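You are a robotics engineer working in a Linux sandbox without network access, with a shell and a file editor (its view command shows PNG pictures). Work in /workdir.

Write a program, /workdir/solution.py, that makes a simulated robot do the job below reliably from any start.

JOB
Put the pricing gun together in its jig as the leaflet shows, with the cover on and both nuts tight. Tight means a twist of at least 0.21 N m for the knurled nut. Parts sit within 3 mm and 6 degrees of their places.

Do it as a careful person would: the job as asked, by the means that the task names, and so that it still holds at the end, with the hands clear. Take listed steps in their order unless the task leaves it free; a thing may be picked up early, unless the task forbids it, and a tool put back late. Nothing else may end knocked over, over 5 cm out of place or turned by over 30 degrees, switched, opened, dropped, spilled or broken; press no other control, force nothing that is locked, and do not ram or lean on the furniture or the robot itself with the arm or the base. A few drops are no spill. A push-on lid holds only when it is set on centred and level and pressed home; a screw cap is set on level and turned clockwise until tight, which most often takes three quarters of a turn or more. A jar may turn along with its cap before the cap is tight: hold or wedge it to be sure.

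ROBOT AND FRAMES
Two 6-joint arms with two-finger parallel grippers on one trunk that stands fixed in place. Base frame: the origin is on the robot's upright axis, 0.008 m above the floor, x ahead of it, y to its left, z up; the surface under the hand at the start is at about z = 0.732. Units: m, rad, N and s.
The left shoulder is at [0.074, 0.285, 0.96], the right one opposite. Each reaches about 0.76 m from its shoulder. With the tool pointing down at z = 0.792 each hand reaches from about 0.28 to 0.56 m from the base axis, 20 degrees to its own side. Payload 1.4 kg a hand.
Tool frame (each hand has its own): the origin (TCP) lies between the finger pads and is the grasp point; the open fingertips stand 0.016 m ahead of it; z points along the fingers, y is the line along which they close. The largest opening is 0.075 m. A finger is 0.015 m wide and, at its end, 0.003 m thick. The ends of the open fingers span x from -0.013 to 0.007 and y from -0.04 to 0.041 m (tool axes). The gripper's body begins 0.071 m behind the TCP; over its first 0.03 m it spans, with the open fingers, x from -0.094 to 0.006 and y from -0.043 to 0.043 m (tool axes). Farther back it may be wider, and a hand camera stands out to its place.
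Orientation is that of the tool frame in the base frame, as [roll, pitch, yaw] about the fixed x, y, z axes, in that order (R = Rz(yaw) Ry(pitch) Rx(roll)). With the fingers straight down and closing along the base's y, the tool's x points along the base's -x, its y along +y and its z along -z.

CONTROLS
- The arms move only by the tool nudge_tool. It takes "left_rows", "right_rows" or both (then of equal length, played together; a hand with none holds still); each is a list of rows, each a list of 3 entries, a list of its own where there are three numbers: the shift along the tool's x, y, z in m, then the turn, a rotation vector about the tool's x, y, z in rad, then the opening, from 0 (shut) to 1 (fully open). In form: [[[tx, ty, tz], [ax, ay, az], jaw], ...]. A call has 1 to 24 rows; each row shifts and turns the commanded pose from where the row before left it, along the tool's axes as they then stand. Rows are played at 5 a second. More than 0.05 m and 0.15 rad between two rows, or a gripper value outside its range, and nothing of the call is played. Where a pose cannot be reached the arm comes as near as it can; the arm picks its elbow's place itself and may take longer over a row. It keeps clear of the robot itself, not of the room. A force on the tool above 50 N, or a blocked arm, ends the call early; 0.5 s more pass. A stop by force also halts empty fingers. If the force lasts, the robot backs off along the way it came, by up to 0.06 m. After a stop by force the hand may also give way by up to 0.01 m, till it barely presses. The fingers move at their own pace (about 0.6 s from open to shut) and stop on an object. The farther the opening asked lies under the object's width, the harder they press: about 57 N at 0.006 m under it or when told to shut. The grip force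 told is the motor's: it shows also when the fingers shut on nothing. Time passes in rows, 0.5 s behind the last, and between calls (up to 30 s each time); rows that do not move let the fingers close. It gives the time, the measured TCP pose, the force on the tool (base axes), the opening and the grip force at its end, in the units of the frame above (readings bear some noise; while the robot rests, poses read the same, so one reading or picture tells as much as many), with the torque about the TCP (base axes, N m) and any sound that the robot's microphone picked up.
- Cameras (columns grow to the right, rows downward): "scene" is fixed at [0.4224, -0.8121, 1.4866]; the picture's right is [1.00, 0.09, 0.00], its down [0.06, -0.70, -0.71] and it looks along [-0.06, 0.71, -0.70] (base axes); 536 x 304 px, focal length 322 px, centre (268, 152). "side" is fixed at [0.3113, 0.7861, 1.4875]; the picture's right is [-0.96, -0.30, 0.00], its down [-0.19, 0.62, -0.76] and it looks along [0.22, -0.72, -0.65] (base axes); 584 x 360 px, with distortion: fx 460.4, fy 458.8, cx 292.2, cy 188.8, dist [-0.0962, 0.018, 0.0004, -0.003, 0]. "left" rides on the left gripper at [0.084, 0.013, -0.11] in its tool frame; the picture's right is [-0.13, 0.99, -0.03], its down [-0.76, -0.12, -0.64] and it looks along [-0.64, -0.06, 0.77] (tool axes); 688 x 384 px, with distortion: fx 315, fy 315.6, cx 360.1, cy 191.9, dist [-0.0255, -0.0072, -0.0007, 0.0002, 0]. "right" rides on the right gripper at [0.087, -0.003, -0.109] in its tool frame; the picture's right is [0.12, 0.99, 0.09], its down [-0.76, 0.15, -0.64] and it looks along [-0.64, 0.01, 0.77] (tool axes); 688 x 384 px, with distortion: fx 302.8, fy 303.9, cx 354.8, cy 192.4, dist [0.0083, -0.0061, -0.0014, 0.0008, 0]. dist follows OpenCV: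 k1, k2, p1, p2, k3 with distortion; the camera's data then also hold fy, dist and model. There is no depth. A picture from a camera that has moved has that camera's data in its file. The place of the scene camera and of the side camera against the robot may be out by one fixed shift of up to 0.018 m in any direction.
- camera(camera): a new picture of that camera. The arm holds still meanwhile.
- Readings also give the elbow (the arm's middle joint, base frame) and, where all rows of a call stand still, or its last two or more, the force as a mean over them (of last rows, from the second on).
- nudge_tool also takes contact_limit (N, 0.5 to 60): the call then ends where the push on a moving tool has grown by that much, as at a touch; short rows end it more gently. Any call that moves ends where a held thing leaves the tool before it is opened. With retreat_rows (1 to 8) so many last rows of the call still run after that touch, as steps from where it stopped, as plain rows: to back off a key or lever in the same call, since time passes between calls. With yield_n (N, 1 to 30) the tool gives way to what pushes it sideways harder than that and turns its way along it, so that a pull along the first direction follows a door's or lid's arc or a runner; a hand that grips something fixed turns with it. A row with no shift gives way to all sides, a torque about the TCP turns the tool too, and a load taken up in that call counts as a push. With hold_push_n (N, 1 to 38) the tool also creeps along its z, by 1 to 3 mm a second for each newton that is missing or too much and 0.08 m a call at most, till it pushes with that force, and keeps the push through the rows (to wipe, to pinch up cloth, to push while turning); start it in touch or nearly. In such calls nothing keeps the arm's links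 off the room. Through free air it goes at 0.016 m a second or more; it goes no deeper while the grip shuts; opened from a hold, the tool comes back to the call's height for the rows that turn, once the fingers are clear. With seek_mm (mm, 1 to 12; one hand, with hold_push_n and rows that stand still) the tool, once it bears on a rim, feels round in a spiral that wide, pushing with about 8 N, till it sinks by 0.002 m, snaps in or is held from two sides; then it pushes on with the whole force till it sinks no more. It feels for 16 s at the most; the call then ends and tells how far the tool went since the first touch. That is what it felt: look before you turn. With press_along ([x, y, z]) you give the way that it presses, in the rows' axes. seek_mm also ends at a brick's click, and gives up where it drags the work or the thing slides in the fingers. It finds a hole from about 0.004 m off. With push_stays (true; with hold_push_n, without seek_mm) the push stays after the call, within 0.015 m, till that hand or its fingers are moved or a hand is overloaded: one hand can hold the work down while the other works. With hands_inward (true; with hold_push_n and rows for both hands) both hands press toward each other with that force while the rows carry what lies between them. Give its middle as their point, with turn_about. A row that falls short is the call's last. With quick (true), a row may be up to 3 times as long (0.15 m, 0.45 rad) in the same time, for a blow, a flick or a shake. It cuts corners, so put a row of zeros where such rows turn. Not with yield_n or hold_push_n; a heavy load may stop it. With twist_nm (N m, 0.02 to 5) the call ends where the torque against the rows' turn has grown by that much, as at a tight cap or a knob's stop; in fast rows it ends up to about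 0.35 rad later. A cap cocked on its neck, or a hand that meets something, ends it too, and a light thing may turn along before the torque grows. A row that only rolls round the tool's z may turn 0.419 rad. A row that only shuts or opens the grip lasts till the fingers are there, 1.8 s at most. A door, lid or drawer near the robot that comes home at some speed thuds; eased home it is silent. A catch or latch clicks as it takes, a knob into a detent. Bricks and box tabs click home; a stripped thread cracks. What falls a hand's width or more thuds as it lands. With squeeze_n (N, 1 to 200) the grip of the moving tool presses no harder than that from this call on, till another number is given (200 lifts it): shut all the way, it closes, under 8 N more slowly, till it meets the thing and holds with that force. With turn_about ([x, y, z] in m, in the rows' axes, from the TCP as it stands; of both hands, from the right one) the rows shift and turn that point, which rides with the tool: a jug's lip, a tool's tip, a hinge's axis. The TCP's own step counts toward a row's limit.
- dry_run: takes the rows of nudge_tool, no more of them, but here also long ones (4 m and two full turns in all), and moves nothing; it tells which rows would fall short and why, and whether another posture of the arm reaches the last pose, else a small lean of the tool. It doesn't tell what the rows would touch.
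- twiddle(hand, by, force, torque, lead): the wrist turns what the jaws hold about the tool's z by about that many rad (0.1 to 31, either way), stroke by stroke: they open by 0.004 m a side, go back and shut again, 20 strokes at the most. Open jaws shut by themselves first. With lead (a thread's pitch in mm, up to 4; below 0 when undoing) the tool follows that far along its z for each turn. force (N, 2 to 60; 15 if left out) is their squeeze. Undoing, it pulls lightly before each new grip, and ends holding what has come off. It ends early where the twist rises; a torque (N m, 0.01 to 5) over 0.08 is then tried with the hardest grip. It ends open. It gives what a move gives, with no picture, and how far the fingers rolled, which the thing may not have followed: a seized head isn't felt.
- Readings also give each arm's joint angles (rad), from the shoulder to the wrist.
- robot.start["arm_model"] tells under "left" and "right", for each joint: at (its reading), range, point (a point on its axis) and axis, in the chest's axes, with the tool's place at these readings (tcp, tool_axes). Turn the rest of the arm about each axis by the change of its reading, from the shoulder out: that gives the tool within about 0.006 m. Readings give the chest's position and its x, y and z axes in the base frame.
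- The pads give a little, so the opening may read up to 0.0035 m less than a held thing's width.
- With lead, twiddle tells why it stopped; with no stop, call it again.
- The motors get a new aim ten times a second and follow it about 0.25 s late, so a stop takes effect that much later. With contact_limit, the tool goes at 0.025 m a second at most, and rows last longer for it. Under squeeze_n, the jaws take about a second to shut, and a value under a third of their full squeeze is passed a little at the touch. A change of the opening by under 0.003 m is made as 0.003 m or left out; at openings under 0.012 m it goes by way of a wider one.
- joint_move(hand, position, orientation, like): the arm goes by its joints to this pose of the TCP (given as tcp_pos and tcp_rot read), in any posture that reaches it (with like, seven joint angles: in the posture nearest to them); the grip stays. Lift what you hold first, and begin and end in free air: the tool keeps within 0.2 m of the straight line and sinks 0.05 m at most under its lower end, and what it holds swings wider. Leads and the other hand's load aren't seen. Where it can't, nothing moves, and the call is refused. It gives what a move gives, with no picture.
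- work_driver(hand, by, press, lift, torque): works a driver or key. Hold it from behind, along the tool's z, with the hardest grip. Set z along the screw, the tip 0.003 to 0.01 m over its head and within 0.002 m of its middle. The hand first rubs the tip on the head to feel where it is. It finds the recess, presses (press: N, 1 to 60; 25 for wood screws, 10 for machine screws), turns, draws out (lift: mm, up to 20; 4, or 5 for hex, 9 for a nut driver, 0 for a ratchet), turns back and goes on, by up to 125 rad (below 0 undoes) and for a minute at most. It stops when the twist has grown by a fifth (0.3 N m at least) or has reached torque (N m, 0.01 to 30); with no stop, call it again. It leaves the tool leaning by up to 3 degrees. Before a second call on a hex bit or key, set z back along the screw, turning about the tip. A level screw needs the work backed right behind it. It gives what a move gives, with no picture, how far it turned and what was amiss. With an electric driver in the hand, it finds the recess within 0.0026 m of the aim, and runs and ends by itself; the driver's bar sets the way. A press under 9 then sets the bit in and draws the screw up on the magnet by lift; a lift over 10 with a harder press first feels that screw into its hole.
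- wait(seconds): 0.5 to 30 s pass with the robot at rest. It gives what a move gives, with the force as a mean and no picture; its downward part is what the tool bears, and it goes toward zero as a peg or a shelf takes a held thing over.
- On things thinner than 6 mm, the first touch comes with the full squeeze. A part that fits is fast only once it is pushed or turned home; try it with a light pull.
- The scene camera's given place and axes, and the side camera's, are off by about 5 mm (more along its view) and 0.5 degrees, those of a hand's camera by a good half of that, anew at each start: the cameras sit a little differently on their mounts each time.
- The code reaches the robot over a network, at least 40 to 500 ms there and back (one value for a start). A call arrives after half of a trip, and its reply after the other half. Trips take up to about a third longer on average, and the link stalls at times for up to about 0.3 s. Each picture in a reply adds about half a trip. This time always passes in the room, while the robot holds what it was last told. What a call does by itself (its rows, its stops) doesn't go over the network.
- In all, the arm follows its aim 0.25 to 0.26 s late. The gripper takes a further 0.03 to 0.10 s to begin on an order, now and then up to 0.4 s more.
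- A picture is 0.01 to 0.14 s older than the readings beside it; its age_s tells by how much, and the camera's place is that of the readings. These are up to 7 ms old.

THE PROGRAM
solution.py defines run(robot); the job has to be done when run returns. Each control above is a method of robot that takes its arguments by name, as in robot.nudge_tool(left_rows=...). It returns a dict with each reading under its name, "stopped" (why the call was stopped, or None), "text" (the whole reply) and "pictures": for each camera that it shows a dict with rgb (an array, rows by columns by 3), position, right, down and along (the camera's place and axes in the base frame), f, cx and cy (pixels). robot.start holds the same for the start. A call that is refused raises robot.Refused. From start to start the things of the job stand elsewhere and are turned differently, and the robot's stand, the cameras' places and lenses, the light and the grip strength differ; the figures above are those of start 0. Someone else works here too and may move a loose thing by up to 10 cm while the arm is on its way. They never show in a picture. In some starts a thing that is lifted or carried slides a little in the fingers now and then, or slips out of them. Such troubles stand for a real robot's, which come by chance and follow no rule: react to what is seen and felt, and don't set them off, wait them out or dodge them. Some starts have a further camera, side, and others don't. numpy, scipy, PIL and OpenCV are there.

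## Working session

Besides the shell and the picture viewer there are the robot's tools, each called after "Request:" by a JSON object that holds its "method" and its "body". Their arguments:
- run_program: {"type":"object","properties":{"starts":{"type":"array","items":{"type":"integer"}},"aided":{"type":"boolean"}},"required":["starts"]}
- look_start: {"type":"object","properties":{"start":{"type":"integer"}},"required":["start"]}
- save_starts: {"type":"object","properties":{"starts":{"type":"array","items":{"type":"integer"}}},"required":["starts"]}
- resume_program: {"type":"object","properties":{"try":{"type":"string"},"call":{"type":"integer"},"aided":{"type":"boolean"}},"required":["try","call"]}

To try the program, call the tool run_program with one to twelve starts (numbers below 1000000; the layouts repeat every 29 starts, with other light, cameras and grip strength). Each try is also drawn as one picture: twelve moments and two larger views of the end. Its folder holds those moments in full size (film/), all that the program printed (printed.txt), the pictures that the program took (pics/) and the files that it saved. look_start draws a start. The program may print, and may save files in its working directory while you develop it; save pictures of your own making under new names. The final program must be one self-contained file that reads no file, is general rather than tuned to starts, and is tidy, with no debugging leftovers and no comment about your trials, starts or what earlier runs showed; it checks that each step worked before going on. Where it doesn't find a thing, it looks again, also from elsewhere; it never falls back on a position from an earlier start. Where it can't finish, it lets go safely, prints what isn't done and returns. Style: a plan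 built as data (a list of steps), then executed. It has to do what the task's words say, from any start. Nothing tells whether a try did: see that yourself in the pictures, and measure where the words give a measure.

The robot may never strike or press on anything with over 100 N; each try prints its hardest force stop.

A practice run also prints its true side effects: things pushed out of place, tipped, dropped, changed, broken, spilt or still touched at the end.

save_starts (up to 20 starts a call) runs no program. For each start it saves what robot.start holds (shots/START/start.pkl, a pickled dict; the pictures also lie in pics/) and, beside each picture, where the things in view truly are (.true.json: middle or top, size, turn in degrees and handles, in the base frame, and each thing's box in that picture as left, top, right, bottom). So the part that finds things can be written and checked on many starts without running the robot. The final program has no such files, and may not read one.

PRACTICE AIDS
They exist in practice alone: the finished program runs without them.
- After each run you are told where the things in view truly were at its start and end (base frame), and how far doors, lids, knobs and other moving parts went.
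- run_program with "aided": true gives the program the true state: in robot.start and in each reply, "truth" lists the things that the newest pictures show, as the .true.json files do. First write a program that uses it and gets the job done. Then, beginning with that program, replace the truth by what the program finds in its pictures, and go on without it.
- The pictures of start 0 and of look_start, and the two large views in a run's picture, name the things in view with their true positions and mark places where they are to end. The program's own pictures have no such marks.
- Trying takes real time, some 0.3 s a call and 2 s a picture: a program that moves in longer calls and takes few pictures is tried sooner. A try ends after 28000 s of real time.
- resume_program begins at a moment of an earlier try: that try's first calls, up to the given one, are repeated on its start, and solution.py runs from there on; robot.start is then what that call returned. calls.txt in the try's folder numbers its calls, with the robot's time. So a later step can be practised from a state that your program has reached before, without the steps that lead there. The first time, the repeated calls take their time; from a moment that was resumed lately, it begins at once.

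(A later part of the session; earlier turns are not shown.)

```bash
cd /workdir && cat src/e_world.py src/e_x_find.py
```

```text
# ---------------------------------------------------------------- what is known about the work

WORK_AREA = np.array([[0.17, -0.6], [0.8, 0.6]])
TABLE_HEIGHT = 0.736
CELL = 1.5 * MM
MARGINS = {0: 30.0, 1: 10.0, 2: 4.0, 4: 1.2, 7: 0.4}


def level_grid(cell, height):
    x, y = (np.arange(*ends, cell) for ends in WORK_AREA.T)
    return np.stack(np.broadcast_arrays(x, y[:, None], height), -1)


def cells_of(points, image):
    """Flat indices of the points in a map of the work area."""
    column, row = np.moveaxis(np.round((points[..., :2] - WORK_AREA[0]) / CELL).astype(int), -1, 0)
    return np.ravel_multi_index((row, column), image.shape, mode="clip")


def disc(radius):
    return cv2.getStructuringElement(cv2.MORPH_ELLIPSE, (2 * radius + 1,) * 2)


def twists(frame, points, axes):
    """The steps that a frame makes when it is turned about each of the axes."""
    return np.hstack([np.cross(axes, frame[:3, 3] - points) @ frame[:3, :3], axes @ frame[:3, :3]]).T


def carried(doubt, source, frame):
    """A doubt about the source frame's pose, as a doubt about a frame that is fixed to it."""
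    axes = source[:3, :3].T
    steps = np.hstack([np.vstack([(axes @ frame[:3, :3]).T, np.zeros((3, 3))]), twists(frame, source[:3, 3], axes)])
    return steps @ doubt @ steps.T


class Thing:
    """A part: its pose where that is known, its seat once it is fitted, and what went wrong with it so far."""

    def __init__(self, kind):
        self.kind = kind
        self.frame = self.seat = self.last_place = None
        self.score, self.mistakes, self.shunned = 0.0, [], []

    def lose(self, near):
        self.frame, self.seat, self.last_place = None, None, near[:3, 3]


class World:
    """The shell is the landmark: each picture of it improves its place, the parts' size and the arms' errors."""

    def __init__(self, rig):
        self.rig = rig
        self.size = MM
        self.shell = pose(UP * (TABLE_HEIGHT + BOARD_THICKNESS * MM))
        self.doubt, self.clutter = None, np.zeros(level_grid(CELL, 0).shape[:2], np.float32)
        self.sightings, self.board_colours = [], {}
        self.things = [Thing(kind) for kind in (COVER, TRIGGER, ROLL, HEAD, FEED, INK, GUIDE, NUT, NUT)]
        for arm in rig.arms:
            guess = inverse(arm.mount)
            doubt = carried(spread(0.0025, 0.0025, 0.0035, *[0.3 * DEG] * 3), np.eye(4), guess)
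            picture = Picture(rig.robot.start["pictures"][arm.hand])
            arm.mount = inverse(locate(picture, open_fingers(arm.hand), guess, doubt, MM).seen)

    @property
    def closed(self):
        return any(thing.kind is COVER and thing.seat for thing in self.things)

    @property
    def landmark(self):
        return CLOSED_GUN if self.closed else SHELL.shape

    def in_shell(self, x, y, z, yaw=0.0):
        return self.shell @ pose(np.array([x, y, z]) * self.size, turn(UP * yaw))

    def beyond_board(self, points):
        """How far the points lie outside the board's edge."""
        flat = apply(inverse(self.shell), points)[..., :2] / self.size
        return np.maximum(BOARD[0] - flat, flat - BOARD[2]).max(-1) * self.size

    def outward(self, point):
        """The heading that leads off the board across the edge nearest to the point."""
        flat = apply(inverse(self.shell), point)[:2] / self.size
        return yaw_of(self.shell) + np.argmax(np.r_[flat - BOARD[2], BOARD[0] - flat]) * np.pi / 2

    def ground(self, points):
        return self.shell[2, 3] - BOARD_THICKNESS * self.size * (self.beyond_board(points) > 0)

    def shoot(self, arm):
        picture = Picture(self.rig.robot.camera(camera=arm.hand)["pictures"][arm.hand])
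        picture.arm, picture.joints, picture.frame = arm, arm.joints, arm.tool @ arm.mount
        picture.set_reference(BOARD_COLOUR)
        for each, margin in ((self.rig.other(arm), 21), (arm, 7)):
            for piece in gripper_pieces(each.opening):
                corners = apply(inverse(picture.frame) @ each.tool, piece)
                if corners[:, 2].min() > 0.02:
                    paint(picture.hidden, picture.project(corners), hull=True)
            picture.hidden = cv2.dilate(picture.hidden, np.ones((margin, margin), np.uint8))
        return picture

    def look(self, arm):
        picture = self.shoot(arm)
        self.anchor(picture)
        return picture

    def known(self, but=None):
        """The parts whose poses are known, brought up to date."""
        for thing in self.things:
            if thing.seat:
                thing.frame = self.in_shell(*thing.seat)
        for arm in self.rig.arms:
            if arm.held:
                arm.held.frame = arm.tool @ arm.hold
        return [thing for thing in self.things if thing is not but and thing.frame is not None]

    def missing(self):
        return [thing for thing in self.things if thing not in self.known()]

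    def blockers(self, picture, but=None):
        """The parts that may hide something in the picture."""
        return [(thing.kind.shape, inverse(picture.frame) @ thing.frame) for thing in self.known(but)
                if thing.kind is NUT or not self.closed]

    def effects(self, arm, joints, frame):
        """How a thing seems to step with each unknown, and the doubt that the joints' play leaves."""
        _, points, axes = chain(arm.hand, joints + arm.errors[:6])
        by_joint = -twists(frame, points + arm.errors[6:], axes)
        first = 5 + 9 * self.rig.arms.index(arm)
        steps = np.zeros((6, 23))
        steps[:3, :3], steps[5, 3] = frame[:3, :3].T, 1
        steps[:3, 4] = (inverse(frame) @ arm.tool_at(joints) @ arm.mount)[:3, 3]
        steps[:, first:first + 6], steps[:3, first + 6:first + 9] = by_joint, -frame[:3, :3].T
        return steps, by_joint @ by_joint.T * JOINT_PLAY ** 2 + spread(*[0.5 * MM] * 3, *[0.1 * DEG] * 3)

    def anchor(self, picture):
        """Fits the landmark in the picture and, if it shows well, places the camera by it."""
        arm = picture.arm
        picture.frame = arm.tool_at(picture.joints) @ arm.mount
        self.balance(picture)
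        guess = inverse(picture.frame) @ self.shell
        steps, play = self.effects(arm, picture.joints, self.shell)
        doubt = steps @ self.doubt @ steps.T + play + spread(MM, MM, 0, 0, 0, 0.4 * DEG)
        others = self.blockers(picture)
        fit = locate(picture, self.landmark, guess, doubt, self.size, others)
        if fit.support < 0.6 and fit.visible > 0.15:
            start = fit_silhouette(picture, self.landmark, guess, 4 * doubt, self.size, likeness(picture, "blue"), others)
            fit = max(fit, Fit(picture, self.landmark, start, guess, 4 * doubt, self.size, others),
                      key=lambda each: each.support)
        picture.anchored = fit.support > 0.5 and fit.count > 40
        if picture.anchored:
            self.sightings = [old for old in self.sightings
                              if old[0] is not arm or np.abs(old[1] - picture.joints).max() > 0.04]
            self.sightings.append((arm, picture.joints, fit, self.size))
            picture.sighting = fit, self.size
            self.calibrate()
        picture.fit = fit  # DEV
        self.place(picture)

    def place(self, picture):
        """Sets the camera's pose, and the way from what it shows to the poses that its arm has to be given."""
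        by_arm = picture.arm.tool_at(picture.joints) @ picture.arm.mount
        picture.frame = self.shell @ inverse(self.rescaled(*picture.sighting)) if picture.anchored else by_arm
        picture.to_arm = by_arm @ inverse(picture.frame)

    def balance(self, picture):
        """Takes the board's colour in the picture as the measure for all other colours."""
        grid = np.stack(np.meshgrid(*np.linspace(BOARD[0], BOARD[2], 50).T), -1).reshape(-1, 2)
        pixels = picture.pixels(apply(self.shell, at_height(grid, 0) * self.size))
        pixels = pixels[picture.shows(pixels)]
        colours = sample(picture.soft, pixels) if len(pixels) else np.zeros((0, 3))
        colours = colours[colours.max(1) < 1.1 * colours[:, 1] + 4]
        if len(colours) > 25:
            self.board_colours[picture.arm] = np.median(colours, 0)
        picture.set_reference(self.board_colours.get(picture.arm, BOARD_COLOUR))

    def rescaled(self, fit, size):
        return pose(fit.seen[:3, 3] * self.size / size, fit.seen[:3, :3])

    def calibrate(self):
        sigmas = np.r_[0.02, 0.02, 0.01, 0.08, 0.025, np.tile(np.r_[[1.3 * DEG] * 3, [2.5 * DEG] * 3, [2 * MM] * 3], 2)]
        for _ in range(3):
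            stiffness = np.diag(sigmas ** -2.0)
            pull = -stiffness @ np.r_[np.zeros(4), self.size / MM - 1, np.ravel([a.errors for a in self.rig.arms])]
            for arm, joints, fit, size in self.sightings:
                steps, play = self.effects(arm, joints, self.shell)
                miss = step_between(inverse(arm.tool_at(joints) @ arm.mount) @ self.shell, self.rescaled(fit, size))
                trust = fit.information @ np.linalg.inv(np.eye(6) + play @ fit.information)
                stiffness += steps.T @ trust @ steps
                pull += steps.T @ trust @ miss
            self.doubt = np.linalg.inv(stiffness)
            change = self.doubt @ pull
            self.shell = shifted(self.shell, change[:3]) @ pose(rotation=turn(UP * change[3]))
            self.size *= 1 + change[4]
            for arm, more in zip(self.rig.arms, change[5:].reshape(2, 9)):
                arm.errors = arm.errors + more

    def map_clutter(self, pictures):
        """Notes how deep each cell lies within the places where no picture shows the bare table."""
        grid = level_grid(CELL, self.shell[2, 3] - BOARD_THICKNESS * self.size)
        beyond = self.beyond_board(grid)
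        bare = (beyond < 0.005) | (Relief(self).heights[7] > self.shell[2, 3] + 0.002)
        for picture in pictures:
            pixels = picture.pixels(grid)
            shown = picture.shows(pixels) & (np.linalg.norm(grid - picture.frame[:3, 3], axis=2) < 0.65)
            tones = np.stack([sample(tone, pixels) for tone in picture.tones], -1)
            rim = shown & (np.abs(beyond - 0.03) < 0.02)
            if rim.sum() > 3000:
                light, red, blue = np.moveaxis(tones - np.median(tones[rim], 0), 2, 0)
                plain = shown & (np.hypot(1.5 * red, blue) < 0.11) & (np.abs(light + 0.2) < 0.5)
                bare |= cv2.blur(plain.astype(np.float32), (11, 11)) > 0.75
        taken = cv2.dilate(cv2.erode((~bare).astype(np.uint8), disc(7)), disc(17))
        self.clutter = cv2.distanceTransform(taken, cv2.DIST_L2, 3) * CELL


class Relief:
    """The height of everything known on the table, widened by several margins."""

    def __init__(self, world, but=None):
        heights = world.ground(level_grid(CELL, 0)).astype(np.float32)
        solids = [(SHELL.shape, world.shell), (JIG, world.shell)]
        solids += [(thing.kind.shape, thing.frame) for thing in world.known(but)]
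        for shape, frame in solids:
            for outline, low, high in shape.prisms + [(ring(*each[:3]), *each[3:]) for each in shape.cylinders]:
                ends = [apply(frame, at_height(outline, z) * world.size) for z in (low, high)]
                mask = np.zeros(heights.shape, np.uint8)
                paint_prism(mask, *((end[:, :2] - WORK_AREA[0]) / CELL for end in ends))
                np.maximum(heights, np.max(ends, (0, 1))[2], out=heights, where=mask > 0)
        self.heights = {margin: cv2.dilate(heights, disc(margin)) for margin in MARGINS}
        self.clutter = world.clutter

    def under(self, points, margin=0):
        return self.heights[margin].ravel()[cells_of(points, self.clutter)]

    def crowding(self, points, aloof=0):
        """A cost for each set of points that comes near something; aloof points also want room beneath them."""
        cells = cells_of(points, self.clutter)
        total = 120 * self.clutter.ravel()[cells].max(-1)
        for margin, cost in MARGINS.items():
            total += cost * np.any(points[..., 2] - aloof * margin * CELL < self.heights[margin].ravel()[cells], -1)
        return total


# ---------------------------------------------------------------- finding parts

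RECOGNISED, SUSPECTED = 0.5, 0.25


def matches(picture, kind, grid, scale):
    """For each cell of a level grid: if it shows, how well the kind's colour and outline match there, and at what yaw."""
    in_camera = apply(inverse(picture.frame), grid)
    pixels = picture.project(in_camera)
    steep = np.linalg.norm(in_camera, axis=2) < 2.6 * (picture.frame[2, 3] - grid[..., 2]) + 0.08
    shown = (picture.shows(pixels) & (in_camera[..., 2] > 0.05) & steep).astype(np.float32)
    patches, reds = (sample(likeness(picture, colour), pixels) * shown for colour in (kind.colour, "red"))
    light = sample(picture.tones[0], pixels)
    half = int(1.1 * kind.extent * scale) + 5

    def stencil(outline):
        mask = np.zeros((2 * half + 1,) * 2, np.float32)
        paint(mask, outline @ turn(UP * yaw)[:2, :2].T * scale + half)
        return mask

    def mean(image, mask):
        return cv2.filter2D(image, -1, mask / mask.sum(), borderType=cv2.BORDER_CONSTANT)

    best, best_yaw = np.zeros(shown.shape, np.float32), np.zeros(shown.shape)
    for yaw in np.arange(0, 360, 360 if kind.round else 12) * DEG:
        inner = stencil(kind.outline)
        outer = cv2.dilate(inner, np.ones((9, 9))) - cv2.dilate(inner, np.ones((3, 3)))
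        hole = stencil(ring(*kind.marks[0]) * 0.7) * kind.round if kind.marks else 0
        face = mean(patches, inner - hole)
        match = face - mean(patches + 0.4 * (1 - shown), outer)
        if kind.round:
            match = np.minimum(match, 0.5) * (0.5 + 4 * (mean(light, inner - hole) - mean(light, hole))).clip(0.2, 1.5)
        if kind is HEAD:
            match = 0.5 * match + 2 * face * (mean(reds, stencil(ring(*kind.marks[2]))) - 3 * mean(reds, outer))
        best_yaw[match > best] = yaw
        best = np.maximum(best, match)
    return mean(shown, stencil(ring(0, 0, kind.extent))) ** 4, best, best_yaw


def spots(pictures, kind, ground, size):
    """Rough poses of the kind on which the pictures agree, the likeliest first, each with the picture to check it in."""
    cell = float(np.clip(kind.extent / 8, 1.5, 4.0)) * MM
    grid = level_grid(cell, ground + kind.height * size)
    shown, match, yaw = map(np.array, zip(*(matches(picture, kind, grid, size / cell) for picture in pictures)))
    nearness = np.array([1 / np.linalg.norm(grid - picture.frame[:3, 3], axis=2) for picture in pictures])
    slack = int(0.009 / cell) + 1
    nearby = ndimage.maximum_filter(match, (1, 2 * slack + 1, 2 * slack + 1))
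    weights = (shown + 0.3 * nearby) * nearness ** 2
    agreed = cv2.blur(np.sum(nearby * weights, 0) / (weights.sum(0) + 3), (slack, slack))
    while agreed.max() > 0.03:
        row, column = np.unravel_index(agreed.argmax(), agreed.shape)
        around = cv2.circle(np.zeros(agreed.shape), (int(column), int(row)), 2 * slack, 1, -1)
        best = np.unravel_index((match * (shown + 0.1) * nearness ** 2 * around).argmax(), match.shape)
        yield agreed[row, column], pose([*grid[best[1:]][:2], ground], turn(UP * yaw[best])), pictures[best[0]]
        agreed[around > 0] = 0
        cv2.circle(agreed, (int(best[2]), int(best[1])), slack + int(min(kind.extent + 6, 60) * size / cell), 0, -1)


def rested(world, picture, kind, frame):
    """The pose moved along the line of sight till the part touches the board or the table."""
    sight = frame[:3, 3] - picture.frame[:3, 3]
    hull = apply(frame, kind.hull * world.size)
    shifts = np.arange(-0.03, 0.03, 0.0002)[:, None] * sight / -sight[2]
    gaps = ((hull + shifts[:, None])[..., 2] - world.ground(hull + shifts[:, None])).min(1)
    return shifted(frame, shifts[np.argmax(gaps <= 0)])


def resemblance(picture, kind, fit, size):
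    """From 0 to 1: the edges agree, enough of them show, and the top is even and of the right colour."""
    face = at_height(inset(kind.outline, min(kind.extent / 3.3, 5)), kind.height)
    pixels = picture.project(apply(fit.seen, face * size))
    pixels = pixels[picture.shows(pixels)]
    if len(pixels) < 2:
        return 0.0
    colour, light = sample(likeness(picture, kind.colour), pixels).mean(), sample(picture.tones[0], pixels)
    score = fit.support * min(max(fit.visible / 0.7, fit.count / 100), 1) * min(0.7 + 2 * colour, 1)
    if kind.round:
        hole = picture.project(apply(fit.seen, at_height(ring(*kind.marks[0]) * 0.55, kind.height) * size))
        depth = light.mean() - np.percentile(sample(picture.tones[0], hole), 30)
        score *= np.clip(0.6 + 3 * depth, 0.5, 1) * np.clip(1.25 - 2.5 * light.std(), 0.6, 1)
    if kind is HEAD:
        dot = picture.project(apply(fit.seen, at_height(ring(*kind.marks[2][:2], 2.5), kind.height) * size))
        score *= min(0.5 + sample(likeness(picture, "red"), dot).mean(), 1)
    return score


def inspect(world, picture, thing, rough):
    """Fits a loose part near a rough pose: flat, across the board's edge, or else propped up; gives a score and the pose."""
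    kind, size = thing.kind, world.size
    others, to_camera = world.blockers(picture, but=thing), inverse(picture.frame)
    top, spin = apply(rough, UP * kind.height * size), 1e-3 if kind.round else 0.1
    play = MM if picture.anchored else 2 * MM

    def fitted(frame, heading, *sigmas):
        pivot = pose(apply(frame, UP * kind.height * size), turn(UP * heading))
        doubt = carried(spread(3 * MM, 3 * MM, *sigmas, spin), pivot, frame)
        fit = locate(picture, kind.shape, to_camera @ frame, doubt, size, others)
        return resemblance(picture, kind, fit, size), picture.frame @ fit.seen

    def propped(heading, lean, sideways, handicap):
        axes = turn(turn(UP * heading)[:, 1] * lean) @ turn(UP * yaw_of(flat))
        guess = rested(world, picture, kind, pose(top - axes[:, 2] * kind.height * size, axes))
        score, frame = fitted(guess, heading, 2 * MM, sideways, steepest / 6)
        return (score - handicap) * (lean_of(frame) > steepest / 4), rested(world, picture, kind, frame)

    fits = [(0, rough)]
    for drop in (0, BOARD_THICKNESS * size):
        level = world.shell[2, 3] - drop
        flat = pose([*picture.on_level(picture.pixels(top), level + kind.height * size)[0, :2], level], turn(UP * yaw_of(rough)))
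        beyond = world.beyond_board(apply(flat, kind.hull * size))
        if beyond.min() > -7 * play if drop else beyond.mean() < 5 * play:
            for yaw in {TRIGGER: (0, 180), HEAD: (0, 90, 180, 270)}.get(kind, (0,)):
                fits.append(fitted(stepped(flat, [0, 0, 0, 0, 0, yaw * DEG]), 0, 0.7 * play, 0.006, 0.006))
    score, flat = best_of(fits)
    beyond, steepest = world.beyond_board(apply(flat, kind.hull * size)), min(BOARD_THICKNESS / kind.extent, 0.7)
    if score < 0.85 and kind.extent > 10 and beyond.min() < 5 * play and beyond.mean() > -9 * play:
        fits += [propped(world.outward(flat[:3, 3]), share * steepest, 0.02, 0.05) for share in (0.35, 0.6, 0.85)]
    if best_of(fits)[0] < 0.55 and kind.extent > 10:
        fits += [propped(heading, 0.8 * steepest, steepest / 4, 0.15) for heading in np.arange(6) * np.pi / 3]
    return best_of(fits)


def covers(world, kind, frame, point):
    x, y, _ = apply(inverse(frame), point) / world.size
    return cv2.pointPolygonTest(kind.outline.astype(np.float32), (x, y), True) > -3


def find(world, pictures, thing):
    """Looks for a loose part in the pictures and notes its pose if it is there; gives the places where it may be."""
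    kind, found = thing.kind, [(0, None)]

    def rivals(frame):
        return [other for other in world.known(but=thing) if covers(world, other.kind, other.frame, frame[:3, 3])]

    def free(frame, score):
        return not (covers(world, SHELL, world.shell, frame[:3, 3])
                    or any(other.kind is kind or other.score > score for other in rivals(frame)))

    for match, rough, picture in islice((spot for spot in spots(pictures, kind, world.shell[2, 3], world.size)
                                         if free(spot[1], 0.72)), 5):
        bonus = 0.6 * min(match, 0.3) - 0.18
        if found[0][0] > 0.9 + bonus:
            break
        score, frame = inspect(world, picture, thing, rough)
        score += bonus - 0.08 * sum(distance(frame, old) < 0.012 for old in thing.mistakes)
        if free(frame, score):
            found = sorted(found + [(score, frame)], key=lambda each: -each[0])
    if found[0][0] > RECOGNISED:
        for other in rivals(found[0][1]):
            other.frame = None
        thing.score, thing.frame = found[0]
    note("find", kind.name, [round(float(s), 2) for s, _ in found[:3]], None if found[0][1] is None else (found[0][1][:3, 3] * 1e3, round(yaw_of(found[0][1]) / DEG), round(lean_of(found[0][1]) / DEG)))  # DEV
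    return [frame[:3, 3] for score, frame in found if score > SUSPECTED]


def height_over(world, picture, thing, seat):
    """How high a part stands right over its seat; infinite if the picture does not show it there."""
    frame, slack = world.in_shell(*seat), 0.35 * MM if picture.anchored else 2 * MM
    doubt = spread(slack, slack, 4 * MM, *[min(0.01, 0.5 / thing.kind.extent)] * 3)
    fit = locate(picture, thing.kind.shape, inverse(picture.frame) @ frame, doubt, world.size, world.blockers(picture, thing))
    note("  over", thing.kind.name, fit.support, fit.count, step_between(frame, picture.frame @ fit.seen) / np.repeat([MM, DEG], 3), picture.anchored)  # DEV
    return (picture.frame @ fit.seen)[2, 3] - frame[2, 3] if fit.support > 0.5 and fit.count > 20 else np.inf


def held_pose(world, picture):
    """The pose of the part in the hand that took the picture. If it has slid in the fingers, its hold is renewed."""
    arm = picture.arm
    guess, tool = inverse(arm.mount) @ arm.hold, picture.frame @ inverse(arm.mount)
    pinch = pose(apply(tool, PAD), pointing(heading_of(tool), 0.0))

    def fitted(*sigmas):
        return locate(picture, arm.held.kind.shape, guess, carried(spread(*sigmas), pinch, tool @ arm.hold), world.size)

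    fit = fitted(2 * MM, 0.7 * MM, 0.8 * MM, 0.4 * DEG, DEG, DEG)
    note("  hold", fit.support, fit.visible, step_between(np.eye(4), arm.mount @ fit.seen @ inverse(arm.hold)) / np.repeat([MM, DEG], 3))  # DEV
    if fit.support < 0.75:
        slid = fitted(3.5 * MM, 0.7 * MM, 2.5 * MM, DEG, 5 * DEG, DEG)
        note("  slid?", slid.merit, fit.merit, slid.shift, step_between(np.eye(4), arm.mount @ slid.seen @ inverse(arm.hold)) / np.repeat([MM, DEG], 3))  # DEV
        if slid.merit > max(fit.merit + 0.12, 0.55) and slid.shift > 1.5:
            note("  SLID")  # DEV
            fit, arm.hold = slid, arm.mount @ slid.seen
    return picture.frame @ fit.seen
```

```bash
cd /workdir && cat src/c_vision.py && cat sm.sh && cat exp/dev.py
```

```text
# ---------------------------------------------------------------- pictures

class Picture:
    """A camera picture with its lens; points are given in the camera's own frame."""

    def __init__(self, data):
        self.rgb = np.asarray(data["rgb"], np.uint8)
        self.height, self.width = self.rgb.shape[:2]
        self.focal = np.array([data["f"], data.get("fy", data["f"])], float)
        self.centre = np.array([data["cx"], data["cy"]], float) - 0.5
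        self.lens = np.array(data.get("dist", np.zeros(5)), float)
        left, _, right = np.linalg.svd(np.column_stack([data["right"], data["down"], data["along"]]))
        self.frame = pose(data["position"], left @ right)
        self.soft = cv2.GaussianBlur(self.rgb.astype(np.float32), (0, 0), 0.7)
        self.level = cv2.GaussianBlur(self.soft.mean(2), (0, 0), 2.0) + 25
        self.hidden = np.zeros((self.height, self.width), np.uint8)
        self.maps = {}
        self.tones = None

    def set_reference(self, colour):
        """Keeps lightness, redness and blueness as logarithms against a colour."""
        red, green, blue = np.moveaxis(np.log((self.soft + 8) / (np.float32(colour) + 8)), 2, 0)
        self.tones = (red + green + blue) / 3, red - green, blue - green

    def edge_maps(self, blur):
        """For eight directions, how clearly an edge runs at or near each pixel."""
        if blur not in self.maps and blur == 0:
            right, down = (cv2.Sobel(self.soft, cv2.CV_32F, i, 1 - i, scale=1 / 8) for i in (1, 0))
            xx, xy, yy = (np.einsum("ijk,ijk->ij", a, b) for a, b in ((right, right), (right, down), (down, down)))
            slopes = np.sqrt(np.abs([xx * float(c * c) + xy * float(2 * c * s) + yy * float(s * s)
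                                     for c, s in ring(0, 0, 1, 16)[:8]])) / self.level
            clear = np.maximum(slopes - np.roll(slopes, 4, 0) - 0.015, 0)
            self.maps[0] = clear / (clear + 0.07)
        elif blur not in self.maps:
            disc = cv2.getStructuringElement(cv2.MORPH_ELLIPSE, (2 * (blur // 2) + 1,) * 2)
            self.maps[blur] = np.array([cv2.GaussianBlur(cv2.dilate(m, disc), (0, 0), blur * 0.7)
                                        for m in self.edge_maps(0)])
        return self.maps[blur]

    def project(self, points):
        depth = np.maximum(points[..., 2], 1e-3)
        x, y = (np.clip(points[..., i] / depth, -1.7, 1.7) for i in (0, 1))
        k1, k2, p1, p2, k3 = self.lens
        r2 = x * x + y * y
        near = np.minimum(r2, 2.6)
        gain = 1 + near * (k1 + near * (k2 + near * k3))
        bent = np.stack([x * gain + 2 * p1 * x * y + p2 * (r2 + 2 * x * x),
                         y * gain + p1 * (r2 + 2 * y * y) + 2 * p2 * x * y], -1)
        return bent * self.focal + self.centre

    def pixels(self, world_points):
        return self.project(apply(inverse(self.frame), world_points))

    def rays(self, pixels):
        flat = (np.asarray(pixels, float).reshape(-1, 1, 2) - self.centre) / self.focal
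        flat = cv2.undistortPoints(flat, np.eye(3), self.lens)[:, 0]
        return np.column_stack([flat, np.ones(len(flat))])

    def on_level(self, pixels, height):
        """Where the pixels' rays meet a level plane, in the base frame."""
        rays = self.rays(pixels) @ self.frame[:3, :3].T
        return self.frame[:3, 3] + rays * ((height - self.frame[2, 3]) / np.minimum(rays[:, 2:], -0.02))

    def shows(self, pixels, border=3):
        column, row = np.round(pixels[..., 0]).astype(int), np.round(pixels[..., 1]).astype(int)
        inside = (column >= border) & (column < self.width - border) & (row >= border) & (row < self.height - border)
        return inside & (self.hidden[row.clip(0, self.height - 1), column.clip(0, self.width - 1)] == 0)


def likeness(picture, colour):
    """How much each pixel looks like the named colour, from 0 to 1."""
    light, red, blue = picture.tones
    if colour in ("pale", "dark"):
        plain = (2 - np.hypot(red - 0.11, blue - 0.02) / 0.11).clip(0, 1)
        return plain * (light * (2.5 if colour == "pale" else -1.6)).clip(0, 1)
    return {"blue": lambda: (blue - red - 0.15) * 4, "purple": lambda: (np.minimum(red, blue) - 0.1) * 5,
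            "red": lambda: (red + np.minimum(0.45 * blue, -blue) - 0.35) * 4,
            "orange": lambda: (np.minimum(red, -1.5 * blue) - 0.25) * 2}[colour]().clip(0, 1)


def sample(image, pixels):
    grid = np.asarray(pixels, np.float32).reshape(len(pixels), -1, 2)
    values = cv2.remap(image, grid[..., 0], grid[..., 1], cv2.INTER_LINEAR, borderMode=cv2.BORDER_REPLICATE)
    return values.reshape(np.shape(pixels)[:-1] + image.shape[2:])


def paint(mask, pixels, hull=False):
    corners = np.round(np.asarray(pixels) * 8).astype(np.int32)
    cv2.fillPoly(mask, [cv2.convexHull(corners) if hull else corners], 1, cv2.LINE_8, 3)


def paint_prism(mask, foot, top):
    paint(mask, top)
    for i in range(len(top)):
        paint(mask, [foot[i - 1], foot[i], top[i], top[i - 1]])


# ---------------------------------------------------------------- shapes

def ring(x, y, radius, count=24):
    angles = np.arange(count) * 2 * np.pi / count
    return np.column_stack([x + radius * np.cos(angles), y + radius * np.sin(angles)])


def at_height(outline, z):
    return np.column_stack([outline, np.full(len(outline), z)])


def inset(outline, depth):
    """A counter-clockwise outline moved inward."""
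    along = unit(np.roll(outline, -1, 0) - outline)
    after = np.column_stack([-along[:, 1], along[:, 0]])
    before = np.roll(after, 1, 0)
    return outline + depth * (before + after) / (1 + np.sum(before * after, 1, keepdims=True))


class Shape:
    """Upright prisms and cylinders, in mm, with the edges that a camera can see on them."""

    def __init__(self, spacing=2.0):
        self.spacing = spacing
        self.points, self.tangents = np.zeros((0, 3)), np.zeros((0, 3))
        self.prisms, self.cylinders = [], []

    def add_edge(self, points, tangents):
        self.points = np.vstack([self.points, points])
        self.tangents = np.vstack([self.tangents, unit(np.broadcast_to(tangents, np.shape(points)))])

    def path(self, corners):
        for start, end in zip(corners[:-1], corners[1:]):
            count = max(1, int(np.linalg.norm(end - start) / self.spacing + 0.37))
            self.add_edge(start + np.outer((np.arange(count) + 0.5) / count, end - start), end - start)
        return self

    def circle(self, x, y, z, radius):
        around = ring(0, 0, 1, max(12, int(7 * radius / self.spacing)))
        self.add_edge(at_height(around * radius + [x, y], z), at_height(around[:, ::-1] * [-1, 1], 0))
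        return self

    def cylinder(self, x, y, radius, low, high):
        self.cylinders.append((x, y, radius, low, high))
        return self.circle(x, y, low, radius).circle(x, y, high, radius)

    def prism(self, outline, low, high, edges=True):
        outline = np.array(outline, float)
        self.prisms.append((outline, low, high))
        for z in (low, high) if edges else ():
            self.path(at_height(np.vstack([outline, outline[:1]]), z))
        return self

    def uprights(self, corners, low, high):
        for x, y in corners:
            self.path(np.array([[x, y, low], [x, y, high]], float))
        return self

    def edges(self, eye):
        """Edge points and their tangents, with the cylinders' flanks as they are seen from the eye."""
        points, tangents = [self.points], [self.tangents]
        for x, y, radius, low, high in self.cylinders:
            away = np.hypot(eye[0] - x, eye[1] - y)
            count = int((high - low) / min(self.spacing, 2.0) + 0.37)
            heights = low + (np.arange(count) + 0.5) * (high - low) / max(count, 1)
            for side in (-1, 1):
                angle = np.arctan2(eye[1] - y, eye[0] - x) + side * np.arccos(min(radius / away, 1))
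                flank = [x + radius * np.cos(angle), y + radius * np.sin(angle)]
                points.append(np.column_stack([np.tile(flank, (count, 1)), heights]))
                tangents.append(np.tile(UP, (count, 1)))
        return np.vstack(points), np.vstack(tangents)

    def blocks(self, points, eye, grow=-0.1):
        """Which of the points this shape hides from the eye."""
        way = eye - points
        rise = np.where(np.abs(way[:, 2]) < 1e-6, 1e-6, way[:, 2])
        blocked = np.zeros(len(points), bool)

        def within(low, high):
            ends = np.sort([(low - grow - points[:, 2]) / rise, (high + grow - points[:, 2]) / rise], 0).clip(0, 1)
            index = np.flatnonzero((ends[1] > ends[0]) & ~blocked)
            start = points[index, :2] + way[index, :2] * ends[0, index, None]
            return index, start, way[index, :2] * (ends[1] - ends[0])[index, None]

        for x, y, radius, low, high in self.cylinders:
            index, start, run = within(low, high)
            share = (np.sum(([x, y] - start) * run, 1) / (np.sum(run * run, 1) + 1e-12)).clip(0, 1)
            blocked[index] = np.linalg.norm(start + run * share[:, None] - [x, y], axis=1) < radius + grow
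        for outline, low, high in self.prisms:
            index, start, run = within(low, high)
            corners = inset(outline, -grow)
            sides = np.roll(corners, -1, 0) - corners
            offset, run = corners - start[:, None], run[:, None] + 1e-9
            slant = cross2(run, sides) + 1e-12
            on_ray, on_side = cross2(offset, sides) / slant, cross2(offset, run) / slant
            ahead = (on_side >= 0) & (on_side < 1) & (on_ray > 0)
            blocked[index] = np.any(ahead & (on_ray < 1), 1) | (ahead.sum(1) % 2 == 1)
        return blocked

    def silhouette(self, picture, seen, size):
        """The pixels that the shape covers; seen is its pose in the camera's frame."""
        mask = np.zeros((picture.height, picture.width), np.uint8)
        for outline, low, high in self.prisms:
            paint_prism(mask, *(picture.project(apply(seen, at_height(outline, z) * size)) for z in (low, high)))
        for x, y, radius, low, high in self.cylinders:
            rims = np.vstack([at_height(ring(x, y, radius), z) for z in (low, high)])
            paint(mask, picture.project(apply(seen, rims * size)), hull=True)
        return mask


# ---------------------------------------------------------------- fitting shapes to pictures

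class Outline:
    """The visible edge points of a shape in a picture; others are (shape, pose in the camera) that may hide it."""

    def __init__(self, picture, shape, seen, size, others=()):
        eye = inverse(seen)[:3, 3] / size
        points, tangents = shape.edges(eye)
        index = np.flatnonzero(~shape.blocks(points, eye))
        self.possible = len(index)
        in_camera = apply(seen, points[index] * size)
        keep = (in_camera[:, 2] > 0.03) & picture.shows(picture.project(in_camera))
        for other, other_seen in others:
            back = inverse(other_seen)
            keep[keep] = ~other.blocks(apply(back, in_camera[keep]) / size, back[:3, 3] / size, grow=1.2)
        self.picture, self.index = picture, index[keep]
        self.points, self.tangents = points[self.index] * size, tangents[self.index]

    def place(self, seen):
        """Pixels, edge normals, and how far each point moves along its normal with a step of the pose."""
        in_camera = apply(seen, self.points)
        pixels = self.picture.project(in_camera)
        flow = np.stack([self.picture.project(in_camera + 1e-5 * axis) - pixels for axis in seen[:3, :3].T], 1) * 1e5
        normals = unit(np.einsum("nij,ni->nj", flow, self.tangents))[:, ::-1] * [-1, 1]
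        by_shift = np.einsum("nij,nj->ni", flow, normals)
        return pixels, normals, np.hstack([by_shift, np.cross(self.points, by_shift)])


def profiles(image, pixels, normals, reach):
    """The image's slope across each edge point, at offsets along the normal."""
    offsets = np.arange(-reach - 1, reach + 1.01, 0.5)
    across = pixels[:, None] + offsets[:, None] * normals[:, None]
    along = (normals[:, ::-1] * [-1, 1])[:, None]
    values = sum(sample(image, across + k * along) for k in (-1.0, 0.0, 1.0)) / 3
    return offsets[1:-1], values[:, 2:] - values[:, :-2]


def nearest_peaks(offsets, slopes, width, enough):
    """For each profile the offset and height of the best peak, near ones preferred."""
    left, middle, right = slopes[:, :-2], slopes[:, 1:-1], slopes[:, 2:]
    merit = np.tanh(middle / enough) * np.exp(-0.5 * (offsets[1:-1] / width) ** 2)
    merit = np.where((middle >= left) & (middle > right), merit, 0)
    best = (np.arange(len(slopes)), merit.argmax(1))
    between = 0.5 * (left[best] - right[best]) / np.minimum(left[best] - 2 * middle[best] + right[best], -1e-9)
    return offsets[1:-1][best[1]] + 0.5 * between.clip(-1, 1), np.where(merit[best] > 0, middle[best], 0)


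def find_edges(picture, pixels, normals, reach):
    offsets, slopes = profiles(picture.soft, pixels, normals, reach)
    contrast = np.linalg.norm(slopes, axis=2) / sample(picture.level, pixels)[:, None]
    misses, heights = nearest_peaks(offsets, contrast, reach * 0.6, 0.15)
    return misses, ((heights - 0.02) / 0.07).clip(0, 1)


def robust_step(jacobian, misses, weights, width, noise, off_prior, stiffness):
    step = np.zeros(6)
    for _ in range(4):
        trust = weights / (1 + ((misses - jacobian @ step) / width) ** 2) ** 2 / noise ** 2
        information = jacobian.T @ (jacobian * trust[:, None])
        step = np.linalg.solve(information + stiffness, jacobian.T @ (trust * misses) - stiffness @ off_prior)
    return step, information


def fit_silhouette(picture, shape, guess, doubt, size, likeness, others=(), reaches=(24, 14, 8, 5, 3)):
    """Pulls the shape's outer contour onto the border of the region that has its colour."""
    seen, stiffness = guess, np.linalg.inv(doubt)
    for reach in reaches:
        outline = Outline(picture, shape, seen, size, others)
        if len(outline.points) < 8:
            break
        pixels, normals, jacobian = outline.place(seen)
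        mask = shape.silhouette(picture, seen, size).astype(np.float32)
        inward = np.round(sample(mask, pixels + 1.8 * normals) - sample(mask, pixels - 1.8 * normals))
        offsets, slopes = profiles(likeness, pixels, normals, reach)
        slopes = slopes * inward[:, None] * picture.shows(pixels[:, None] + offsets[:, None] * normals[:, None])
        misses, heights = nearest_peaks(offsets, slopes, reach * 0.8, 0.3)
        step, _ = robust_step(jacobian, misses, ((heights - 0.04) / 0.1).clip(0, 1), reach * 0.6,
                              max(1.0, reach / 3), step_between(guess, seen), stiffness)
        seen = stepped(seen, step)
    return seen


class Fit:
    """A shape's pose in the camera's frame, refined on its edges; shift is how many pixels it is from the prior."""

    def __init__(self, picture, shape, start, prior, doubt, size, others=(), reaches=(3, 2, 2, 1.5)):
        self.seen, self.information = start, np.zeros((6, 6))
        self.support = self.visible = self.count = self.merit = self.shift = 0
        outline = Outline(picture, shape, start, size, others)
        if len(outline.points) < 8:
            return
        stiffness = np.linalg.inv(doubt)
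        for reach in reaches:
            pixels, normals, jacobian = outline.place(self.seen)
            misses, weights = find_edges(picture, pixels, normals, reach)
            step, self.information = robust_step(jacobian, misses, weights, reach * 0.6, 0.8,
                                                 step_between(prior, self.seen), stiffness)
            self.seen = stepped(self.seen, step)
        agreeing = np.minimum(2 * weights, 1) * (np.abs(misses - jacobian @ step) < 0.7)
        self.count, self.support = agreeing.sum(), agreeing.mean()
        self.visible = len(agreeing) / outline.possible
        off_prior = step_between(prior, self.seen)
        self.merit = self.support - 0.004 * off_prior @ stiffness @ off_prior
        self.shift = np.sqrt(np.mean((jacobian @ off_prior) ** 2))


def search(picture, shape, guess, doubt, size, others=()):
    """Poses near the guess at which the shape's edges lie on edges of the picture, the best first."""
    outline = Outline(picture, shape, guess, size, others)
    if len(outline.points) < 8:
        return [guess]
    random = np.random.default_rng(0)
    chosen = random.permutation(len(outline.points))[:220]
    pixels, normals, _ = (values[chosen] for values in outline.place(guess))
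    direction = np.round(np.arctan2(normals[:, 1], normals[:, 0]) * 8 / np.pi).astype(int) % 8
    root = np.linalg.cholesky(doubt)
    flow = np.array([(picture.project(apply(stepped(guess, 1e-3 * step), outline.points[chosen])) - pixels).ravel()
                     for step in root.T]) * 1e3
    sway, modes = np.linalg.eigh(flow @ flow.T / len(pixels))
    sway = np.sqrt(np.maximum(sway, 1e-9))
    flow = (modes.T @ flow).astype(np.float32)

    def merits(tries, blur):
        spots = (pixels + 0.5 + (tries.astype(np.float32) @ flow).reshape(len(tries), -1, 2)).astype(np.int32)
        hits = picture.edge_maps(blur)[direction, spots[..., 1].clip(0, picture.height - 1),
                                       spots[..., 0].clip(0, picture.width - 1)]
        return hits.mean(1) - 0.003 * np.sum(tries ** 2, 1)

    tries = random.normal(size=(2500, 6)) * np.where(sway > 2, 1.4, 0.5)
    for blur in (8, 4, 4, 2, 2, 0, 0)[0 if sway[-1] > 10 else 2 if sway[-1] > 4 else 4:]:
        best = tries[np.argsort(-merits(tries, blur))[:200]]
        leaders = []
        while len(best) and len(leaders) < 10:
            leaders.append(best[0])
            best = best[np.linalg.norm((best - best[0]) * sway, axis=1) > max(blur, 2.0)]
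        jitter = np.minimum(0.6, max(blur, 1.2) * 0.6 / sway)
        tries = np.vstack([leaders, np.repeat(leaders, 70, 0) + random.normal(size=(70 * len(leaders), 6)) * jitter])
    return [stepped(guess, root @ modes @ leader) for leader in leaders]


def locate(picture, shape, guess, doubt, size, others=()):
    """The best fit of a shape near a guess, whose error has the covariance doubt."""
    starts = search(picture, shape, guess, doubt, size, others)[:3]
    return max((Fit(picture, shape, start, guess, doubt, size, others) for start in starts), key=lambda fit: fit.merit)
#!/bin/sh
# sm.sh RUN: short digest
for d in runs/$1_*; do echo "== $d $(grep -c TRY $d/dbg.txt) tries"; grep -E "TROUBLE|SLID|CAUGHT|TIGHT|real s|strokes|!!" $d/dbg.txt | sed -E 's/TIGHT \[.*(( +[-0-9.]+){3}) *\]/TIGHT\1/; s/ +/ /g' | cut -c1-110 | tr '\n' '|'; echo; done


import pickle as _pk, time as _tm
class _Spy:
    def __init__(s,r): s._r=r;s.start=r.start;s.Refused=r.Refused;s.log=[('start',{},s._strip(r.start))]
    def _strip(s,o): return dict(o,pictures={c:{k:v for k,v in p.items() if k!='rgb'} for c,p in o.get('pictures',{}).items()})
    def now(s): return [e[2]['time'] for e in s.log if 'time' in e[2]][-1]
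    def __getattr__(s,n):
        def call(**k):
            t=_tm.time();o=getattr(s._r,n)(**k);s.log.append((n,k,dict(s._strip(o),real=_tm.time()-t)))
            extra=[l for l in o['text'].split('\n') if n!='camera' and not l.startswith(('time','left_','right_','chest','left joints','right joints'))]
            if extra: note('  !!',extra)
            return o
        return call
_spy=None
def checkpoint(w):
    W=w.world;A=w.rig.arms
    S=dict(arms=[{k:v for k,v in a.__dict__.items() if k not in('held','transfer')} for a in A],size=W.size,shell=W.shell,doubt=W.doubt,clutter=W.clutter.astype(np.float16),
      sight=[(A.index(a),j,f.__dict__,s) for a,j,f,s in W.sightings],things=[{k:v for k,v in t.__dict__.items() if k!='kind'} for t in W.things])
    import zlib;open('state%d.pkl'%(len(_spy.log)-1),'wb').write(zlib.compress(_pk.dumps(S)))
def restore(robot,S):
    import zlib;S=_pk.loads(zlib.decompress(S))
    def make(c,d): o=c.__new__(c);o.__dict__.update(d);return o
    rig=make(Rig,dict(robot=robot,arms=[make(Arm,dict(d,held=None,transfer=None)) for d in S['arms']]))
    W=make(World,dict(rig=rig,size=S['size'],shell=S['shell'],doubt=S['doubt'],clutter=S['clutter'].astype(np.float32),board_colours={}))
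    W.things=[make(Thing,dict(Thing(k).__dict__,**d)) for k,d in zip((COVER,TRIGGER,ROLL,HEAD,FEED,INK,GUIDE,NUT,NUT),S['things'])]
    W.sightings=[(rig.arms[a],j,make(Fit,f),s) for a,j,f,s in S['sight']]
    return make(Fitter,dict(rig=rig,world=W,sways=cycle((0.0,0.35,-0.35))))
def note(*a):
    with np.printoptions(precision=2,suppress=True,linewidth=200): print(len(_spy.log)-1 if _spy else '',*[round(float(x),2) if isinstance(x,(float,np.floating)) else x for x in a],file=open('dbg.txt','a'))
_run=run
def run(robot):
    global _spy
    _spy=_Spy(robot);t=_tm.time()
    try: _run(_spy)
    finally: _pk.dump(_spy.log,open('log.pkl','wb'));note('real s',_tm.time()-t,'cpu',_tm.process_time())
```

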